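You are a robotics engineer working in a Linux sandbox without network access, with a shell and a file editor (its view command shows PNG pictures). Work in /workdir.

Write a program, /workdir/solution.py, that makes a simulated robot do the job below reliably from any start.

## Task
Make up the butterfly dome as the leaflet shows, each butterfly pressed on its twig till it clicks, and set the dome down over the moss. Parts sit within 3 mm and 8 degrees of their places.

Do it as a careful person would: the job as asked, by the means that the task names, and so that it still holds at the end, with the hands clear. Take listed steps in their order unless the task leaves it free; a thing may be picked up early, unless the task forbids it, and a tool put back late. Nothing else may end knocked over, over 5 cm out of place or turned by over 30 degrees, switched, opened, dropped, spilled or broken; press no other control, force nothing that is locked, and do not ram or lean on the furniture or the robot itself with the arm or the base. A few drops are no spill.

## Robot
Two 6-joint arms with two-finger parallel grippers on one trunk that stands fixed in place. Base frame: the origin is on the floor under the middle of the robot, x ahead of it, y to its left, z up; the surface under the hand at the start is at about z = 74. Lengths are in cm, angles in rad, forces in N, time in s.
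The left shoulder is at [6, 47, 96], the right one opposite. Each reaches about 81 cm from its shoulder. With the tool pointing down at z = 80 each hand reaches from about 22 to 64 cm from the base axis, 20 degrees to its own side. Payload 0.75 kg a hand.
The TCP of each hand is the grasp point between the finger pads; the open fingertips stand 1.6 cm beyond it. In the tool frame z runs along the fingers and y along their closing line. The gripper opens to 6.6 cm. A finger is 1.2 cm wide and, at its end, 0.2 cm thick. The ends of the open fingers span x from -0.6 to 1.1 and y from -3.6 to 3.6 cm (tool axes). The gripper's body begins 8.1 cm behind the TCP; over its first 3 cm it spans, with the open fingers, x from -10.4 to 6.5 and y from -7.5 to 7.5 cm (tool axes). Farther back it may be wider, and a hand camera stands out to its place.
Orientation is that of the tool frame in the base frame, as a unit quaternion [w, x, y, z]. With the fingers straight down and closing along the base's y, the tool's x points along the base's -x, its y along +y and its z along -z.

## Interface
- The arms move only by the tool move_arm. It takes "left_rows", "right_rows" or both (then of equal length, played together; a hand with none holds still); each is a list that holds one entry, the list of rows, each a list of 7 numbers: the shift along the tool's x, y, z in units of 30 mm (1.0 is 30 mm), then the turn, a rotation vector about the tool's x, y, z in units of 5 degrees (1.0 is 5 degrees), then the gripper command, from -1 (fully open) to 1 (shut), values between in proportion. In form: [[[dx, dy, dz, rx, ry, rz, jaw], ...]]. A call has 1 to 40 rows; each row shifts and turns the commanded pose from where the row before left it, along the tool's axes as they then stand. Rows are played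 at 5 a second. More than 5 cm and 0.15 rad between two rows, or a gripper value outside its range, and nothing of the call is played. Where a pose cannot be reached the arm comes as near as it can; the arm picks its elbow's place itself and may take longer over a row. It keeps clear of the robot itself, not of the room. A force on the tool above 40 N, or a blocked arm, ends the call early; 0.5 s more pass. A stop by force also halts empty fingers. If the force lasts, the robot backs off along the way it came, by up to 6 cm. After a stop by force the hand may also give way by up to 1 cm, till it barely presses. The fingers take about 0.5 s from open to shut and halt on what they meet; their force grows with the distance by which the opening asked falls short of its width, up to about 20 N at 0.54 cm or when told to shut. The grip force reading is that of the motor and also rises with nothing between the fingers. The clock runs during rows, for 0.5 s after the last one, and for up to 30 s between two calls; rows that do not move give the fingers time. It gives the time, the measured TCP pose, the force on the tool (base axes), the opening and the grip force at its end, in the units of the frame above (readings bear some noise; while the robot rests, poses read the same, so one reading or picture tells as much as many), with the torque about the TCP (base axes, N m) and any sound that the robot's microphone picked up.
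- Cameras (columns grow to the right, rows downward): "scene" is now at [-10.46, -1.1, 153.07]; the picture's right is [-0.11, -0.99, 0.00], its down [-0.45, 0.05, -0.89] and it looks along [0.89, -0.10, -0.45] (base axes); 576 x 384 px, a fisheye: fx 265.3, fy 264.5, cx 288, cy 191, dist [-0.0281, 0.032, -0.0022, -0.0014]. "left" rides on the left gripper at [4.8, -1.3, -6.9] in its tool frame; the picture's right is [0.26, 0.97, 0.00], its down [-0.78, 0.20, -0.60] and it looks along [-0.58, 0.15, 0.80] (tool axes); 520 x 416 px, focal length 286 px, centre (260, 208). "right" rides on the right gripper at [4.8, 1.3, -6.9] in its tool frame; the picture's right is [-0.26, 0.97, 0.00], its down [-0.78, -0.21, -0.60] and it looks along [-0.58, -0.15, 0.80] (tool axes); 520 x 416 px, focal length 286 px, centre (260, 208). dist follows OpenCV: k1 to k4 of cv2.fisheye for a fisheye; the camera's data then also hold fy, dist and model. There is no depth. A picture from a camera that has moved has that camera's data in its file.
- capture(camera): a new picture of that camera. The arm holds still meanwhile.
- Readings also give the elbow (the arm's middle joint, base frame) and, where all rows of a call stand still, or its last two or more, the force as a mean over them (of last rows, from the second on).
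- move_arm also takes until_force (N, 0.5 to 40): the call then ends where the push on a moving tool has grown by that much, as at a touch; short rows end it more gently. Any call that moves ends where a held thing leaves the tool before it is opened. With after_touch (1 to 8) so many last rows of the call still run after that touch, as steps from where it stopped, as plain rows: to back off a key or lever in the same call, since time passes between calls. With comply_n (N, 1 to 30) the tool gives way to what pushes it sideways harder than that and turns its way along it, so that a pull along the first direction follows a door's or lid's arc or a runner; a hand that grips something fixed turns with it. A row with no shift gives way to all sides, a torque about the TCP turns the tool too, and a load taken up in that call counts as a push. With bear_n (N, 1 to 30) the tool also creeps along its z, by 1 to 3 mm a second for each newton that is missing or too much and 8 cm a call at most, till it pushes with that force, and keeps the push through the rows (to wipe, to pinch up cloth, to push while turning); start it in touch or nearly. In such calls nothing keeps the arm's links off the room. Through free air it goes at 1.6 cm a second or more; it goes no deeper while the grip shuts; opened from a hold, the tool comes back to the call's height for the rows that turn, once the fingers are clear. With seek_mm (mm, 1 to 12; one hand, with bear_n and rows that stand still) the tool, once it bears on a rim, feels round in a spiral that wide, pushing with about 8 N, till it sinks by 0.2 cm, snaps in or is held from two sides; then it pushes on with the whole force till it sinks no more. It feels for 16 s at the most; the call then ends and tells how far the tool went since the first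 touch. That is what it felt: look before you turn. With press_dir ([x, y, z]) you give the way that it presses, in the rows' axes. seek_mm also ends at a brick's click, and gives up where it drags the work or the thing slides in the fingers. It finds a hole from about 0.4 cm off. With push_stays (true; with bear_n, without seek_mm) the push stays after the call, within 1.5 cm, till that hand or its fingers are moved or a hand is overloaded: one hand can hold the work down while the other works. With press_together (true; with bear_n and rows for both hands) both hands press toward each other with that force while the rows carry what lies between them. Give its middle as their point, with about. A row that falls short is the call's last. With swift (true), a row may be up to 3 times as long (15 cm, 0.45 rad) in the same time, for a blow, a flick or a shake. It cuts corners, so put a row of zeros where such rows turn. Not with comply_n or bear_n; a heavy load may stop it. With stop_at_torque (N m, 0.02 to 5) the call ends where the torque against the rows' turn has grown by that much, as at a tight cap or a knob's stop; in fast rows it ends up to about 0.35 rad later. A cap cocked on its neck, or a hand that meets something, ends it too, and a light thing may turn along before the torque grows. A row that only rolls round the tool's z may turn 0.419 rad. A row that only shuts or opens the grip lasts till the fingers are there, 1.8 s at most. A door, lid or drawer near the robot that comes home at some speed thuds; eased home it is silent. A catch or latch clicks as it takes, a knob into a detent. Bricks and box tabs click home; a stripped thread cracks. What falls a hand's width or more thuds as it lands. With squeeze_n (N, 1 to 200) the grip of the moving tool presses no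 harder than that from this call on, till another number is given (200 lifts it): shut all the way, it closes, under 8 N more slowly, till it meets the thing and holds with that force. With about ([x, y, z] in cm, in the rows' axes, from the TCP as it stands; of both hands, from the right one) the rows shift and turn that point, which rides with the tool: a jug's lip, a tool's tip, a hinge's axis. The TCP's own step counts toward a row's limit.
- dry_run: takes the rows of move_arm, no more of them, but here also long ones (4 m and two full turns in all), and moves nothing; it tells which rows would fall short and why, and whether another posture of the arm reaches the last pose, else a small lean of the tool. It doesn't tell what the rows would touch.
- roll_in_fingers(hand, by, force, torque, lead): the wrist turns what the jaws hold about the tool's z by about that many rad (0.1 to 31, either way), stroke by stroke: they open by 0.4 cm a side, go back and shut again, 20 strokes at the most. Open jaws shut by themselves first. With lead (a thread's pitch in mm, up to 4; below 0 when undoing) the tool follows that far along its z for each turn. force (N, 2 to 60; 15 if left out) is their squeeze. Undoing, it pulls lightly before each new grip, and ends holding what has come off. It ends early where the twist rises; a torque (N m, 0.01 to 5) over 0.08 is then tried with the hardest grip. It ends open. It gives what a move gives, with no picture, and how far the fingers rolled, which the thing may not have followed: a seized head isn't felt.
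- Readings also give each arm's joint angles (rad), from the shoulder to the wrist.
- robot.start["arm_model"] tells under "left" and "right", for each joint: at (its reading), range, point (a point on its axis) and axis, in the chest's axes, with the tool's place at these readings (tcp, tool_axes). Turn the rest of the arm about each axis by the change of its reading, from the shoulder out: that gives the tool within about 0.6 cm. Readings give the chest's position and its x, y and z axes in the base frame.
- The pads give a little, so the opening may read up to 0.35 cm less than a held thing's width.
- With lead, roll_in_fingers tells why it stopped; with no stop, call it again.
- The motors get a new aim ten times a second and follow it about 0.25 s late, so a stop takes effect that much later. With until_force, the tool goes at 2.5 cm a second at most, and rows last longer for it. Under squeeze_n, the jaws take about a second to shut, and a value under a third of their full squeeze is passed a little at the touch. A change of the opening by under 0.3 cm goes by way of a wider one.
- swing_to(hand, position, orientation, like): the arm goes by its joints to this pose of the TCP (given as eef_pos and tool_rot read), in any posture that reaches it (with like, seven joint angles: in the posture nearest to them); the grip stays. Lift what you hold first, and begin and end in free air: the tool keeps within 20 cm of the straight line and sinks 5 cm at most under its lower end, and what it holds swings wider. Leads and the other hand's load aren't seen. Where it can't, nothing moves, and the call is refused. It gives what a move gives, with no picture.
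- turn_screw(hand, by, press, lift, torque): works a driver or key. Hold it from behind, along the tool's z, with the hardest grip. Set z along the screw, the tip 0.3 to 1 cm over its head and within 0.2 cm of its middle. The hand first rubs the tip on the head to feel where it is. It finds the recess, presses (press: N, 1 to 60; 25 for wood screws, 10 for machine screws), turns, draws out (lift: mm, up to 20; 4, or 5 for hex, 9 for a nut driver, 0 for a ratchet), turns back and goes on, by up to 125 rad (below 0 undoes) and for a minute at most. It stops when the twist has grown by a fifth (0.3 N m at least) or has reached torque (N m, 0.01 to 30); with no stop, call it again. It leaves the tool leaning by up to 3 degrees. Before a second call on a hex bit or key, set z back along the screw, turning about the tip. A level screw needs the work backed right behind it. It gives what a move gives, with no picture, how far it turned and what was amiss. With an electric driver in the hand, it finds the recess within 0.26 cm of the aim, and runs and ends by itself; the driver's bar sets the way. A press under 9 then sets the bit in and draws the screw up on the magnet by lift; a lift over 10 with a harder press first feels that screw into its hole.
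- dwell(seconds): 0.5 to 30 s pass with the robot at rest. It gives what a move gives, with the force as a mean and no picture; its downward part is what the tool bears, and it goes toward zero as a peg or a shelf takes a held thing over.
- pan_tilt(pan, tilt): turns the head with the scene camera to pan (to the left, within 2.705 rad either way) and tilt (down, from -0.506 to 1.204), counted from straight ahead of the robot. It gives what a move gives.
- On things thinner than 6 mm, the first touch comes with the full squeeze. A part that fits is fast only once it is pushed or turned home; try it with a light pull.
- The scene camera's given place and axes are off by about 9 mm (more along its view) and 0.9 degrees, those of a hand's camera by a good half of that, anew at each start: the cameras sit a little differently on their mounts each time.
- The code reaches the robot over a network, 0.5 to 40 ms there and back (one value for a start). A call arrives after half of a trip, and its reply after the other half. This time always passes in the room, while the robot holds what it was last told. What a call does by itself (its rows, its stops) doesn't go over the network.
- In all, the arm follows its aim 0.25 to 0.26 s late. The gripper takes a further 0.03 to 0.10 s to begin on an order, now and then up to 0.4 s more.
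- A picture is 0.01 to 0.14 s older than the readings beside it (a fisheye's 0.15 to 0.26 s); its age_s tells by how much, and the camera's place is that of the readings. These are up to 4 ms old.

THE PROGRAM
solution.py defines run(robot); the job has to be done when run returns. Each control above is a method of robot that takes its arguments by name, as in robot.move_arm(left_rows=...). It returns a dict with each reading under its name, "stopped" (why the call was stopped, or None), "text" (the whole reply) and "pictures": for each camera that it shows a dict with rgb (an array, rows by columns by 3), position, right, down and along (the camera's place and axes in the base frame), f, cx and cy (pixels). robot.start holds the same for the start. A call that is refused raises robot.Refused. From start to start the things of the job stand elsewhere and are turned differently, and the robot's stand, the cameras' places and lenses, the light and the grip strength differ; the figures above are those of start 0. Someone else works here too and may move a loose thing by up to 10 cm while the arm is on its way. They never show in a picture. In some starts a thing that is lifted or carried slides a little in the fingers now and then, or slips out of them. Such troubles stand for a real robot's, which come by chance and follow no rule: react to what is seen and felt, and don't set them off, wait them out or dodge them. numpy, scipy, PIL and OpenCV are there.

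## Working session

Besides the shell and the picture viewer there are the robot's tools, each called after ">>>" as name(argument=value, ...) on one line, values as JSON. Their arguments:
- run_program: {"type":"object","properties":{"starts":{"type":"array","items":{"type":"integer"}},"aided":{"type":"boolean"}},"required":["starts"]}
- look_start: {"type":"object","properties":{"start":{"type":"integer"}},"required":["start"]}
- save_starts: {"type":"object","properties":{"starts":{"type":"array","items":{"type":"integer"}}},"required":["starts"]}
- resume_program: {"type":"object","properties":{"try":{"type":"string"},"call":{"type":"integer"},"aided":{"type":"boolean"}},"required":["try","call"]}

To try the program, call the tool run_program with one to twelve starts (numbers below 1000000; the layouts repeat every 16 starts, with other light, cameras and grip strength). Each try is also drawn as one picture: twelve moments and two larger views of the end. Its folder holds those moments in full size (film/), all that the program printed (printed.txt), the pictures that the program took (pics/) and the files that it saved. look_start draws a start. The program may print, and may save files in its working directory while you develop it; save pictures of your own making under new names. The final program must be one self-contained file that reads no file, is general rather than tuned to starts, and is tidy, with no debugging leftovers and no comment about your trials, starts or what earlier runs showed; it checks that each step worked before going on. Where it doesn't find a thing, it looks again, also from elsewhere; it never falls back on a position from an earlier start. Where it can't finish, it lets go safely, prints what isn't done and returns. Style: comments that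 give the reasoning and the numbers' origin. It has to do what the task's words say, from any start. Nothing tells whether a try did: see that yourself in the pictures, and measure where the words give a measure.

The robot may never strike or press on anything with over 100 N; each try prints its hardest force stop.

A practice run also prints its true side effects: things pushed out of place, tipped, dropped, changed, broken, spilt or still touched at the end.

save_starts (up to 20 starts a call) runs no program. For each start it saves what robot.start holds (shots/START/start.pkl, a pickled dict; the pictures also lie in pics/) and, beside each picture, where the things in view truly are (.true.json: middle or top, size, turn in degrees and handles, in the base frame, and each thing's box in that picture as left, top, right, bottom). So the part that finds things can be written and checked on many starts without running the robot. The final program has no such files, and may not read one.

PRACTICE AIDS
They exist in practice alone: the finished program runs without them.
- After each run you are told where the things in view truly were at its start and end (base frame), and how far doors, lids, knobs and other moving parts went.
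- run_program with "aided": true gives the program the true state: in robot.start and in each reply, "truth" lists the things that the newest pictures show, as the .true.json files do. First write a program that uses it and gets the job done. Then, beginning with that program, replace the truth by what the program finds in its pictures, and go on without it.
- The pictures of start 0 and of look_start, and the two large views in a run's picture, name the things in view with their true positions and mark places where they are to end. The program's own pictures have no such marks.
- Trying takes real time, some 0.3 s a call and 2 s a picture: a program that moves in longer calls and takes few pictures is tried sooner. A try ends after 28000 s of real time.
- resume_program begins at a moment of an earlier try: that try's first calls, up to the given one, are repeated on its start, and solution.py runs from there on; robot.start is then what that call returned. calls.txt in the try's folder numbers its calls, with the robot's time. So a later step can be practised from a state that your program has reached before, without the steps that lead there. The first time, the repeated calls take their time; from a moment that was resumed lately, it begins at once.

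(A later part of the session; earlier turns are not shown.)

>>> run_program(starts=[4,14], aided=true)

```text
start 4: the program ran to its end; ended at 1215 s after 893 calls; force stops 0; side effects: none; picture: runs/015_start4/film.png
truly, at the start (base frame, cm): toadstool middle [33.6, 2.7, 77.2], turned 100.0 degrees; toadstool middle [39.6, 35.6, 77.2], turned -45.0 degrees; crystal point middle [50.7, 35.8, 77.8], turned -52.0 degrees; long twig middle [39.0, 19.5, 79.9], turned -90.0 degrees; long twig middle [51.0, 19.5, 79.9], turned -90.0 degrees; short twig middle [57.0, 19.5, 78.2], turned -90.0 degrees; short twig middle [45.0, 19.5, 78.2], turned -90.0 degrees; clear dome middle [56.8, -16.5, 83.3], turned -90.0 degrees; blue butterfly middle [45.1, -11.5, 77.0], turned -90.0 degrees; orange butterfly middle [37.6, -20.0, 77.0], turned -90.0 degrees; yellow butterfly middle [37.6, -11.5, 77.0], turned -90.0 degrees; pink butterfly middle [45.1, -20.0, 77.0], turned -90.0 degrees; mossy base middle [49.5, 3.5, 76.3], turned -90.0 degrees; butterfly dome project board middle [48.5, 3.5, 75.3], turned -90.0 degrees
truly, at the end (base frame, cm): toadstool middle [34.3, -0.4, 76.1], turned 98.0 degrees; crystal point middle [54.6, 3.5, 78.9], turned 148.0 degrees; long twig middle [52.7, 1.5, 82.2], turned 120.0 degrees; long twig middle [68.9, 9.8, 74.6], turned -168.0 degrees; short twig middle [58.2, 16.2, 75.7], turned 59.0 degrees; clear dome middle [56.8, -16.5, 83.3], turned -90.0 degrees; blue butterfly middle [53.4, 7.8, 78.4], turned -89.0 degrees; orange butterfly middle [37.6, -20.0, 77.0], turned -90.0 degrees; yellow butterfly middle [48.6, 8.4, 78.4], turned -91.0 degrees; mossy base middle [49.6, 3.5, 76.3], turned -90.0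 degrees; butterfly dome project board middle [48.5, 3.5, 75.3], turned -90.0 degrees; butterfly dome leaflet middle [80.9, 8.6, 87.3], turned -97.0 degrees
Traceback (most recent call last):
  File "solution.py", line 1175, in run
    try: _run(_Robot(robot))
         ~~~~^^^^^^^^^^^^^^^
  File "solution.py", line 1114, in run
    arm,g,w=p; b.pick(arm,thing,g,w); b.place(arm,seat,w)
    ^^^^^^^
TypeError: cannot unpack non-iterable NoneType object

start 14: the program ran to its end; ended at 799 s after 431 calls; force stops 0; side effects: none; picture: runs/015_start14/film.png
truly, at the start (base frame, cm): toadstool middle [45.4, 26.7, 77.2], turned 16.0 degrees; toadstool middle [33.1, 4.0, 77.2], turned -129.0 degrees; crystal point middle [56.2, 30.8, 77.8], turned 161.0 degrees; long twig middle [39.0, 14.5, 79.9], turned -90.0 degrees; long twig middle [51.0, 14.5, 79.9], turned -90.0 degrees; short twig middle [57.0, 14.5, 78.2], turned -90.0 degrees; short twig middle [45.0, 14.5, 78.2], turned -90.0 degrees; clear dome middle [56.8, -21.5, 83.3], turned -90.0 degrees; blue butterfly middle [45.1, -16.5, 77.0], turned -90.0 degrees; orange butterfly middle [37.6, -25.0, 77.0], turned -90.0 degrees; yellow butterfly middle [37.6, -16.5, 77.0], turned -90.0 degrees; pink butterfly middle [45.1, -25.0, 77.0], turned -90.0 degrees; mossy base middle [49.5, -1.5, 76.3], turned -90.0 degrees; butterfly dome project board middle [48.5, -1.5, 75.3], turned -90.0 degrees
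truly, at the end (base frame, cm): toadstool middle [44.7, -1.6, 78.3], turned -136.0 degrees; toadstool middle [49.2, -1.6, 78.3], turned -151.0 degrees; crystal point middle [54.3, -1.7, 78.9], turned 29.0 degrees; long twig middle [51.8, -4.8, 80.9], turned -138.0 degrees; long twig middle [51.9, 1.4, 80.9], turned -100.0 degrees; short twig middle [47.3, 1.8, 79.2], turned -107.0 degrees; short twig middle [47.3, -5.0, 79.2], turned 163.0 degrees; clear dome middle [56.8, -21.5, 83.3], turned -90.0 degrees; blue butterfly middle [45.1, -16.5, 77.0], turned -90.0 degrees; orange butterfly middle [37.6, -25.0, 77.0], turned -90.0 degrees; yellow butterfly middle [47.4, 1.7, 82.4], turned -92.0 degrees; pink butterfly middle [47.3, -5.0, 82.4], turned -89.0 degrees; mossy base middle [49.4, -1.6, 76.3], turned -91.0 degrees; butterfly dome project board middle [48.5, -1.5, 75.3], turned -90.0 degrees; butterfly dome leaflet middle [81.3, 8.0, 87.3], turned -101.0 degrees
Traceback (most recent call last):
  File "solution.py", line 1175, in run
    try: _run(_Robot(robot))
         ~~~~^^^^^^^^^^^^^^^
  File "solution.py", line 1114, in run
    arm,g,w=p; b.pick(arm,thing,g,w); b.place(arm,seat,w)
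    ^^^^^^^
TypeError: cannot unpack non-iterable NoneType object
```

```bash
cd /workdir; grep -E "cal |PLAN|TEXT|cpu" runs/015_start14/trace.txt | cut -c1-200; echo; awk '/PLAN crystal/,/PLAN toad/' runs/015_start14/trace.txt | cut -c1-200
```

```text
23   cal ['base', 'fingers'] [-0.07  0.02 -0.03  1.78 -1.26  0.64 -0.05 -0.03  0.03] [-0.57  0.03  1.23 -0.   -0.02 -0.03] [50.01 -0.97 77.51] lean 0.0 yaw -1 0.1s
28   cal ['base', 'fingers'] [-0.05 -0.09  0.09  2.58 -1.48 -0.61  0.12 -0.38 -0.24] [-0.57  0.07  1.23 -0.01 -0.01 -0.05] [50.4  -0.64 77.53] lean 0.0 yaw 0 0.1s
36   cal ['base', 'fingers'] [-0.02  0.02 -0.02  2.85 -1.49 -1.14  0.25 -0.44 -0.26] [-0.6   0.08  1.23 -0.   -0.   -0.01] [50.57 -0.51 77.54] lean 0.0 yaw 1 0.1s
40   cal ['base'] [-0.    0.05  0.    2.84 -1.54 -0.96  0.23 -0.43 -0.24] [-0.59  0.09  1.22 -0.   -0.    0.02] [50.59 -0.51 77.53] lean 0.0 yaw 1 0.1s
45   cal ['base', 'fingers'] [-0.01 -0.09  0.14  2.86 -1.49 -0.99  0.32 -0.42 -0.21] [-0.62  0.1   1.22  0.   -0.   -0.01] [50.55 -0.43 77.53] lean 0.0 yaw 1 0.1s
49   cal ['fingers'] [-0.   -0.09  0.14  2.86 -1.48 -1.01  0.31 -0.43 -0.19] [-0.61  0.1   1.22  0.   -0.   -0.01] [50.54 -0.43 77.53] lean 0.0 yaw 1 0.1s
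54   cal ['fingers'] [-0.   -0.09  0.15  2.86 -1.48 -1.03  0.3  -0.45 -0.18] [-0.61  0.1   1.23  0.   -0.   -0.  ] [50.54 -0.42 77.54] lean 0.0 yaw 1 0.1s
58   cal ['base', 'fingers'] [-0.   -0.09  0.17  2.84 -1.57 -1.03  0.31 -0.45 -0.17] [-0.62  0.1   1.23 -0.    0.    0.  ] [50.56 -0.48 77.53] lean 0.0 yaw 1 0.2s
72   cal ['base', 'fingers'] [-0.17  0.03 -0.18  1.31 -0.97  1.91  0.08  0.01  0.02] [ 0.24  0.06 -0.06  0.15  0.12  0.05] [49.88 -1.1  77.52] lean 0.0 yaw 0 0.4s
77   cal ['base', 'fingers'] [-0.16  0.04 -0.18  1.33 -0.97  1.98  0.15 -0.01 -0.04] [ 0.25  0.06 -0.07  0.14  0.11  0.07] [49.84 -1.14 77.49] lean 0.0 yaw -0 0.2s
87   cal ['base', 'fingers'] [-0.15  0.01 -0.12  1.31 -1.03  2.1   0.16 -0.02 -0.09] [ 0.25  0.06 -0.07  0.13  0.12  0.06] [49.84 -1.15 77.48] lean 0.0 yaw -0 0.2s
92   cal ['base', 'fingers'] [-0.28  0.09 -0.1   1.34 -1.16  1.84  0.1  -0.01 -0.12] [ 0.26  0.06 -0.07  0.13  0.19  0.09] [49.97 -1.11 77.45] lean 0.0 yaw 0 0.3s
98   cal ['base', 'fingers'] [-0.26  0.01 -0.02  1.32 -1.14  1.83  0.13 -0.03 -0.16] [ 0.25  0.06 -0.07  0.14  0.19  0.06] [49.94 -1.13 77.45] lean 0.0 yaw 0 0.3s
101   cal ['fingers'] [-0.26  0.01 -0.01  1.32 -1.14  1.85  0.12 -0.01 -0.18] [ 0.26  0.06 -0.07  0.14  0.19  0.05] [49.93 -1.14 77.44] lean 0.0 yaw 0 0.2s
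106   cal ['fingers'] [-0.26  0.01 -0.01  1.32 -1.14  1.87  0.12 -0.   -0.19] [ 0.26  0.06 -0.07  0.14  0.19  0.05] [49.93 -1.14 77.43] lean 0.0 yaw 0 0.2s
110   cal ['base', 'fingers'] [-0.28  0.03 -0.02  1.33 -1.16  1.89  0.12  0.   -0.2 ] [ 0.25  0.06 -0.07  0.14  0.19  0.06] [49.95 -1.13 77.43] lean 0.0 yaw 0 0.3s
110 PLAN crystal in the rear hole 1.40 ('left', '[0.18 0.   4.06] tilt 40 head 180') 0.4s
190 PLAN toadstool in the middle hole 1.36 ('right', '[-0.    0.02  3.68] tilt 25 head 100') 0.5s
190 PLAN toadstool in the middle hole 1.24 ('left', '[-0.04  0.02  3.68] tilt 30 head -20') 0.3s
256 PLAN toadstool in the front hole 1.29 ('left', '[-0.05  0.01  3.68] tilt 30 head -10') 0.4s
335 PLAN long twig in the rear right hole 1.52 ('right', '[-0.09 -0.16  7.46] tilt 40 head 60') 1.3s
335 PLAN long twig in the rear right hole 1.50 ('left', '[0.09 0.16 7.46] tilt 40 head -120') 0.9s
412 PLAN short twig in the front right hole 1.42 ('left', '[0.   0.05 5.08] tilt 30 head -90') 0.6s
412 PLAN short twig in the front right hole 1.46 ('left', '[-0.04 -0.11  5.07] tilt 35 head 70') 0.9s
496 PLAN long twig in the rear left hole 1.66 ('left', '[ 0.02 -0.01  6.48] tilt 25 head -40') 0.6s
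568 PLAN short twig in the front left hole 1.68 ('left', '[-0.04  0.02  5.08] tilt 30 head -30') 0.3s
635 PLAN yellow butterfly on the front left twig 1.01 ('right', '[ 0.2  -0.15  2.08] tilt 20 head 33') 0.3s
695   TEXT ['heard: snap']
714 PLAN pink butterfly on the front right twig 1.16 ('right', '[0.09 0.23 2.08] tilt 30 head -33') 0.3s
779   TEXT ['heard: snap']
799 PLAN blue butterfly on the rear left twig 0.00 None 0.2s
799 cpu 26.555887159

110 PLAN crystal in the rear hole 1.40 ('left', '[0.18 0.   4.06] tilt 40 head 180') 0.4s
118   travel right [ 40.41 -46.81 112.33] tilt 14 head -0 miss [ 0.14 -0.18  0.03] q [ 0.  -0.2  1.6  0.   1.5  0. ] call 41
128   travel left [54.99 27.29 83.37] tilt 40 head 71 miss [-0.07 -0.07 -0.06] q [-0.61  0.9   1.06  0.67  1.45 -2.03] call 43
128   snap 16 left eye [53.9  20.4  85.06]
128   fit 0 crystal [0.98] [131] [56.49 31.05 75.23] lean 1.2 yaw -112 moved [0.29 0.25 0.13] | truth err [0.28 0.19 0.13] tilt 0 yaw 251.0
130     glide l to [55.64 28.83 81.16] miss(r,t,z mm) [-0.8 -1.9 -4.2] F [2.5, -1.6, 1.5] w 2.99 call 45
132     glide l to [55.96 29.63 80.18] miss(r,t,z mm) [0.1 0.2 1.2] F [0.1, -1.2, 3.5] w 2.99 call 46
133     glide l to [56.24 30.36 79.28] miss(r,t,z mm) [-0.2 -0.4 -0.6] F [1.4, -0.1, 3.0] w 2.99 call 47
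134     glide l to [56.48 30.98 78.53] miss(r,t,z mm) [-1.   0.   0.7] F [-1.0, -0.3, 3.2] w 2.99 call 48
137     jaw 0 -> 1.55 4.8
138     jaw 0 -> 1.45 29.2
141     glide l to [56.58 30.82 78.46] miss(r,t,z mm) [-3.2 -0.2 -4.8] F [2.5, -1.7, -7.0] w 1.45 call 51
141   snap 17 left eye [54.92 24.11 83.38]
141   fit 1 crystal [0.83] [164] [56.26 31.13 77.9 ] lean 1.8 yaw -110 moved [-0.04  0.17 -0.09] | truth err [ 0.33  0.25 -0.  ] tilt 1 yaw 247.0
154   travel left [54.88 -1.07 83.85] tilt 39 head -61 miss [-0.21 -0.46  0.56] q [-0.72  0.95  0.93 -0.34  0.63  0.56] call 54
163   travel right [ 46.12 -11.02  87.39] tilt 40 head 53 miss [-0.14 -0.07  0.22] q [ 0.67  0.41  1.82  0.64  0.28 -0.82] call 56
163   snap 18 right eye [ 39.92 -17.05  89.75]
163   snap 19 left eye [50.26  3.79 86.12]
163   snap 20 right eye [ 39.92 -17.05  89.75]
163   fit 2 base [0.12 0.92] [ 51 389] [49.91 -1.17 77.43] lean 0.0 yaw 0 moved [-0.04 -0.04 -0.  ] 
163   fit 3 base [0.13] [54] [49.92 -1.22 77.46] lean 0.0 yaw 0 moved [ 0.01 -0.05  0.03] 
163   fit 5 crystal [0.83 0.37] [169  52] [54.89 -1.68 80.79] lean 4.1 yaw 121 moved [ 0.13 -0.06  0.29] | truth err [0.53 0.34 0.28] tilt 2 yaw 119.0
163   WATCH offset [-0.02 -0.52  4.56] lean 4.1
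165     glide l to [54.91 -1.16 79.43] miss(r,t,z mm) [-1.4 -0.5  0.1] F [-11.8, 10.0, 1.3] w 1.41 call 60
166     glide l to [54.91 -1.16 79.03] miss(r,t,z mm) [-0.6 -0.6 -0.4] F [-3.9, 1.9, 2.5] w 1.41 call 61
168     glide l to [54.91 -1.16 78.63] miss(r,t,z mm) [-1.2 -0.8 -1.2] F [1.7, -0.4, 3.5] w 1.41 call 62
169     glide l to [54.91 -1.16 78.23] miss(r,t,z mm) [-2.7 -0.8 -3.3] F [-4.3, 3.1, 3.1] w 1.41 call 63
169   snap 21 left eye [50.38  4.13 83.79]
169   snap 22 right eye [ 39.92 -17.05  89.75]
169   fit 6 base [0.27 0.8 ] [114 397] [50.11 -0.99 77.43] lean 0.0 yaw -1 moved [0.2  0.19 0.  ] 
169   fit 9 crystal [0.84 0.85] [194  47] [54.73 -0.93 77.9 ] lean 2.2 yaw 121 moved [ 0.08  0.11 -0.  ] | truth err [ 0.58  0.38 -0.  ] tilt 3 yaw 119.0
169   WATCH offset [-0.38  0.17  1.67] lean 2.2
170     glide l to [55.11 -1.1  78.03] miss(r,t,z mm) [ 2.  -0.9  1.6] F [12.2, -11.3, -3.3] w 1.41 call 66
171     glide l to [55.11 -1.1  77.83] miss(r,t,z mm) [-0.9  0.2 -3.8] F [-0.8, -0.2, -1.8] w 1.41 call 67
172     glide l to [55.11 -1.1  77.68] miss(r,t,z mm) [-1.   0.  -1.8] F [2.9, -1.6, 2.3] w 1.41 call 68
173     glide l to [55.11 -1.1  77.33] miss(r,t,z mm) [-0.3 -0.2 -1.4] F [-8.9, 6.5, 3.5] w 1.41 call 69
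174     glide l to [55.11 -1.1  77.03] miss(r,t,z mm) [-0.2 -0.2 -1. ] F [-4.1, 1.8, 2.8] w 1.41 call 70
175     glide l to [55.11 -1.1  76.73] miss(r,t,z mm) [-0.2 -0.3 -0.7] F [-10.1, 7.4, 3.6] w 1.41 call 71
177     glide l to [55.11 -1.1  76.43] miss(r,t,z mm) [-0.1 -0.1  0.3] F [-3.8, 2.1, 3.0] w 1.41 call 72
178     glide l to [55.11 -1.1  76.13] miss(r,t,z mm) [ 0.3 -0.3  1.2] F [-3.1, 2.0, 3.6] w 1.41 call 73
179     glide l to [55.11 -1.1  75.83] miss(r,t,z mm) [ 0.9 -0.3  4.1] F [-2.9, 2.0, 5.2] w 1.41 call 74
180     glide l to [55.11 -1.1  75.53] miss(r,t,z mm) [ 1.3 -0.4  7. ] F [-10.3, 9.1, 10.8] w 1.41 call 75
181     glide l to [55.11 -1.1  75.23] miss(r,t,z mm) [ 2.7 -0.3 10. ] F [-13.6, 12.3, 10.9] w 1.41 call 76
182     glide l to [55.11 -1.1  74.93] miss(r,t,z mm) [ 4.  -0.4 12.8] F [-15.6, 13.8, 12.0] w 1.41 call 77
182   snap 23 left eye [50.93  3.91 81.8 ]
182   snap 24 right eye [ 39.92 -17.05  89.75]
182   fit 10 base [0.05 0.57] [128 359] [50.52 -0.83 77.43] lean 0.0 yaw -2 moved [0.41 0.15 0.  ] 
182   fit 13 crystal [0.81 0.67] [103  24] [55.16 -1.25 76.1 ] lean 2.6 yaw 121 moved [-0.23  0.15 -0.11] | truth err [ 0.55  0.38 -0.1 ] tilt 3 yaw 119.0
182   WATCH offset [ 0.05 -0.14 -0.13] lean 2.6
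184     glide l to [54.88 -0.95 76.13] miss(r,t,z mm) [0.8 0.1 0.2] F [16.1, -13.5, -5.4] w 1.41 call 80
187     jaw 3.0 -> 3.04 0.1
190     glide l to [53.46  1.68 84.47] miss(r,t,z mm) [-0.1 -0.1 -2.6] F [8.0, -6.5, -5.6] w 3.04 call 82
190   snap 25 left eye [49.09  7.07 87.08]
190   snap 26 right eye [ 39.92 -17.05  89.75]
190   fit 14 base [0.08 0.49] [118 369] [50.4  -0.56 77.43] lean 0.0 yaw -3 moved [0.29 0.42 0.  ] 
190   fit 17 crystal [0.95 0.8 ] [99 50] [55.1  -1.   76.19] lean 0.8 yaw 120 moved [-0.06  0.25  0.09] | truth err [ 0.56  0.41 -0.01] tilt 0 yaw 119.0
190 PLAN toadstool in the middle hole 1.36 ('right', '[-0.    0.02  3.68] tilt 25 head 100') 0.5s
```

View /workdir/runs/015_start14/film.png

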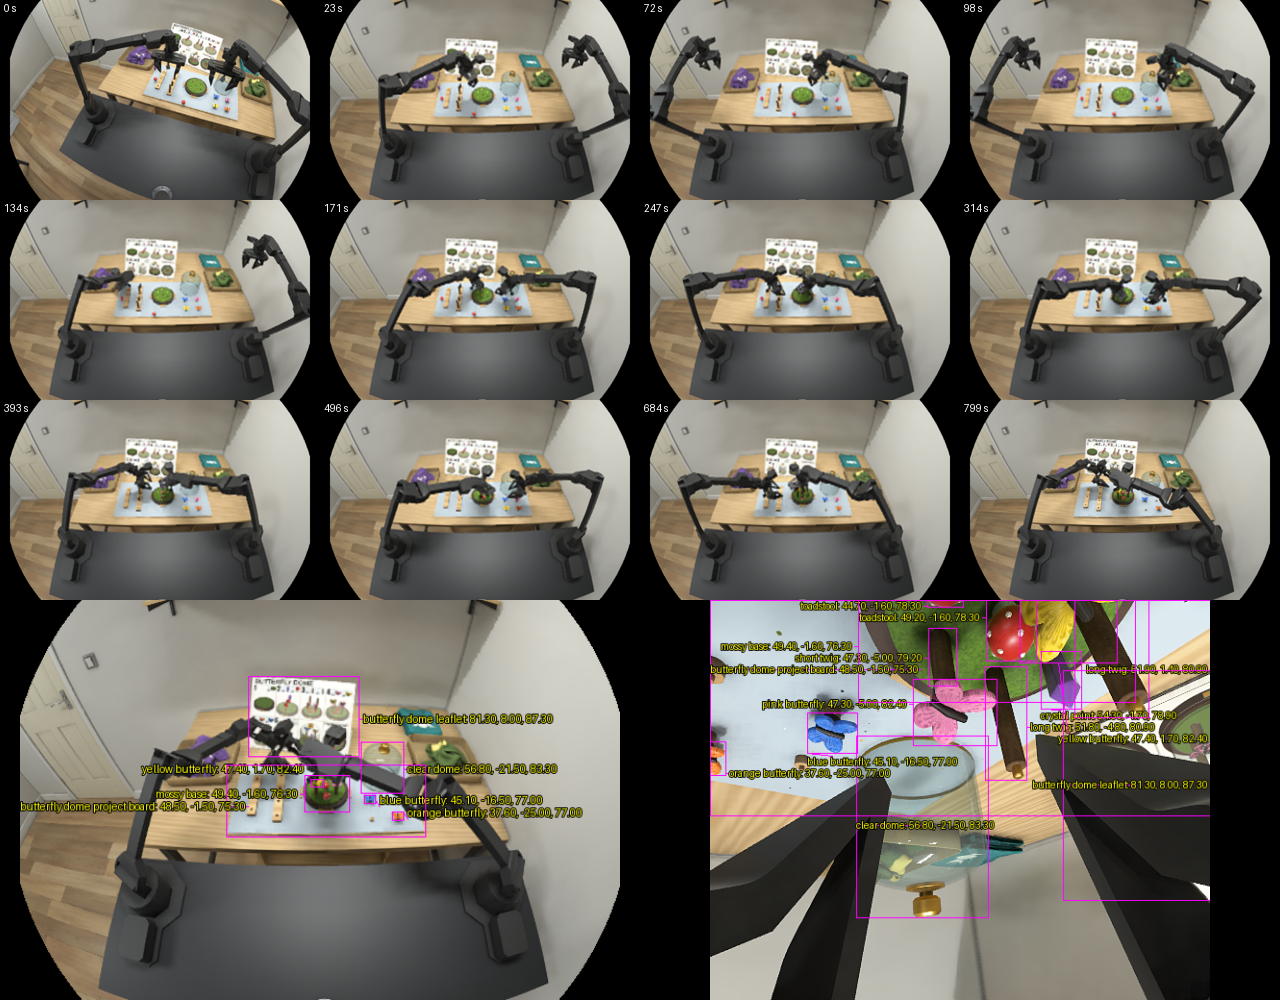

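```bash
cd /workdir; wc -l src/*.py dev/*.py; cat src/a_head.py src/b0_solid.py
```

```text
  105 src/a_head.py
   31 src/b0_solid.py
  107 src/b1_kit.py
  195 src/c_vision.py
  200 src/d_arm.py
  103 src/e_space.py
  171 src/f_look.py
  172 src/h_work.py
   14 src/i_job.py
   36 dev/ba0.py
   28 dev/ba1.py
   60 dev/debug.py
   26 dev/e1.py
   19 dev/e10.py
   24 dev/e2.py
   22 dev/e3.py
   12 dev/e4.py
   26 dev/e5.py
   34 dev/e6.py
   39 dev/e7.py
   30 dev/e8.py
   23 dev/e9.py
   70 dev/lib0.py
   82 dev/lib1.py
   14 dev/load.py
    9 dev/mont.py
   22 dev/rings0.py
   54 dev/shapefit.py
 1728 total
"""Make up the butterfly dome as its leaflet shows.

Leaflet: (2) the crystal into the rear hole, the toadstools into the middle and the front one;
(3) the long twigs into the rear pair of holes, the short ones into the front pair; (4) yellow
and pink onto the short twigs; (5) blue and orange onto the long ones, all heads to the rear;
(6) the dome over the moss.

The arms are read a centimetre and some degrees wrong, and the pegs need a millimetre. So each arm
is first calibrated on the base, and each part is then placed by eye: its outline and that of its
place are fitted in the same pictures, one by the carrying hand and one, from the side, by the other.

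Lengths are in cm and angles in rad. A pose is a 4 x 4 matrix, in the base frame unless said otherwise.
"""
import itertools

import cv2
import numpy as np
from scipy.optimize import least_squares
from scipy.spatial import ConvexHull
from scipy.spatial.transform import Rotation

DEG = np.pi / 180
UP = np.array([0.0, 0.0, 1.0])


class Failed(Exception):
    """A step did not work; the message says how."""


# ---------------------------------------------------------------- poses

def rot(vector):
    return Rotation.from_rotvec(vector).as_matrix()


def rotvec(matrix):
    return Rotation.from_matrix(matrix).as_rotvec()


def about(axis, angle):
    """Rotation matrices about coordinate axis 0, 1 or 2, for one angle or an array of them."""
    cos, sin = np.cos(angle), np.sin(angle)
    i, j = (axis + 1) % 3, (axis + 2) % 3
    matrix = np.zeros(np.shape(angle) + (3, 3))
    matrix[..., axis, axis] = 1
    matrix[..., i, i], matrix[..., i, j], matrix[..., j, i], matrix[..., j, j] = cos, -sin, sin, cos
    return matrix


def make_pose(position, rotation=np.eye(3)):
    position = np.asarray(position, float)
    pose = np.zeros(np.broadcast_shapes(position.shape[:-1], rotation.shape[:-2]) + (4, 4))
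    pose[..., :3, :3], pose[..., :3, 3], pose[..., 3, 3] = rotation, position, 1
    return pose


def shifted(pose, shift):
    return make_pose(shift) @ pose


def turned(pose, rotation, pivot):
    return make_pose(pivot - rotation @ pivot, rotation) @ pose


def apply(pose, points):
    """Rows of points, carried by one pose or by each of a stack of poses."""
    points = np.asarray(points, float)
    if points.ndim == 1:
        return pose[..., :3, :3] @ points + pose[..., :3, 3]
    return points @ np.swapaxes(pose[..., :3, :3], -1, -2) + pose[..., None, :3, 3]


def length(vectors):
    return np.sqrt(np.sum(np.square(vectors), axis=-1))


def unit(vectors):
    return vectors / np.maximum(length(vectors), 1e-9)[..., None]


def wrap(angle, period=2 * np.pi):
    return (angle + period / 2) % period - period / 2


def lean_of(pose):
    """The angle between a pose's z and the vertical."""
    return np.arccos(np.clip(pose[..., 2, 2], -1, 1))


def swing(a, b):
    """The shortest rotation that takes unit vector a to b."""
    axis = np.cross(a, b)
    if length(axis) < 1e-6:
        axis = np.cross(a, np.eye(3)[np.argmin(np.abs(a))])
    return rot(unit(axis) * np.arccos(np.clip(a @ b, -1, 1)))


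def yaw_of(pose):
    """The heading of a pose's x, once the pose is set upright."""
    x = swing(pose[:3, 2], UP) @ pose[:3, 0]
    return np.arctan2(x[1], x[0])


inverse = np.linalg.inv


# ---------------------------------------------------------------- shapes

class Solid:
    """A convex piece of a thing, of one colour."""

    def __init__(self, colour, corners):
        self.colour = colour
        self.corners = np.array(corners, float)
        self.planes = np.unique(ConvexHull(self.corners).equations.round(4), axis=0)
        self.middle = (self.corners.min(0) + self.corners.max(0)) / 2
        self.radius = length(self.corners - self.middle).max()

    def hides(self, eye, points):
        """Which points lie in or behind this solid, seen from the eye."""
        hidden = length(np.cross(unit(points - eye), self.middle - eye)) < self.radius
        if hidden.any():
            start = self.planes[:, :3] @ eye + self.planes[:, 3]
            rate = (points[hidden] - eye) @ self.planes[:, :3].T + 1e-12
            crossing = -start / rate
            enter = np.max(np.where(rate < 0, crossing, 0), axis=1)
            leave = np.min(np.where(rate > 0, crossing, 1), axis=1)
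            hidden[hidden] = enter < np.minimum(leave, 1)
        return hidden


def lathe(colour, profile, sides=24, at=(0, 0)):
    """A solid of revolution about z from (radius, height) pairs."""
    angles = np.arange(sides) * 2 * np.pi / sides
    return Solid(colour, [(at[0] + r * np.cos(a), at[1] + r * np.sin(a), z) for r, z in profile for a in angles])
```

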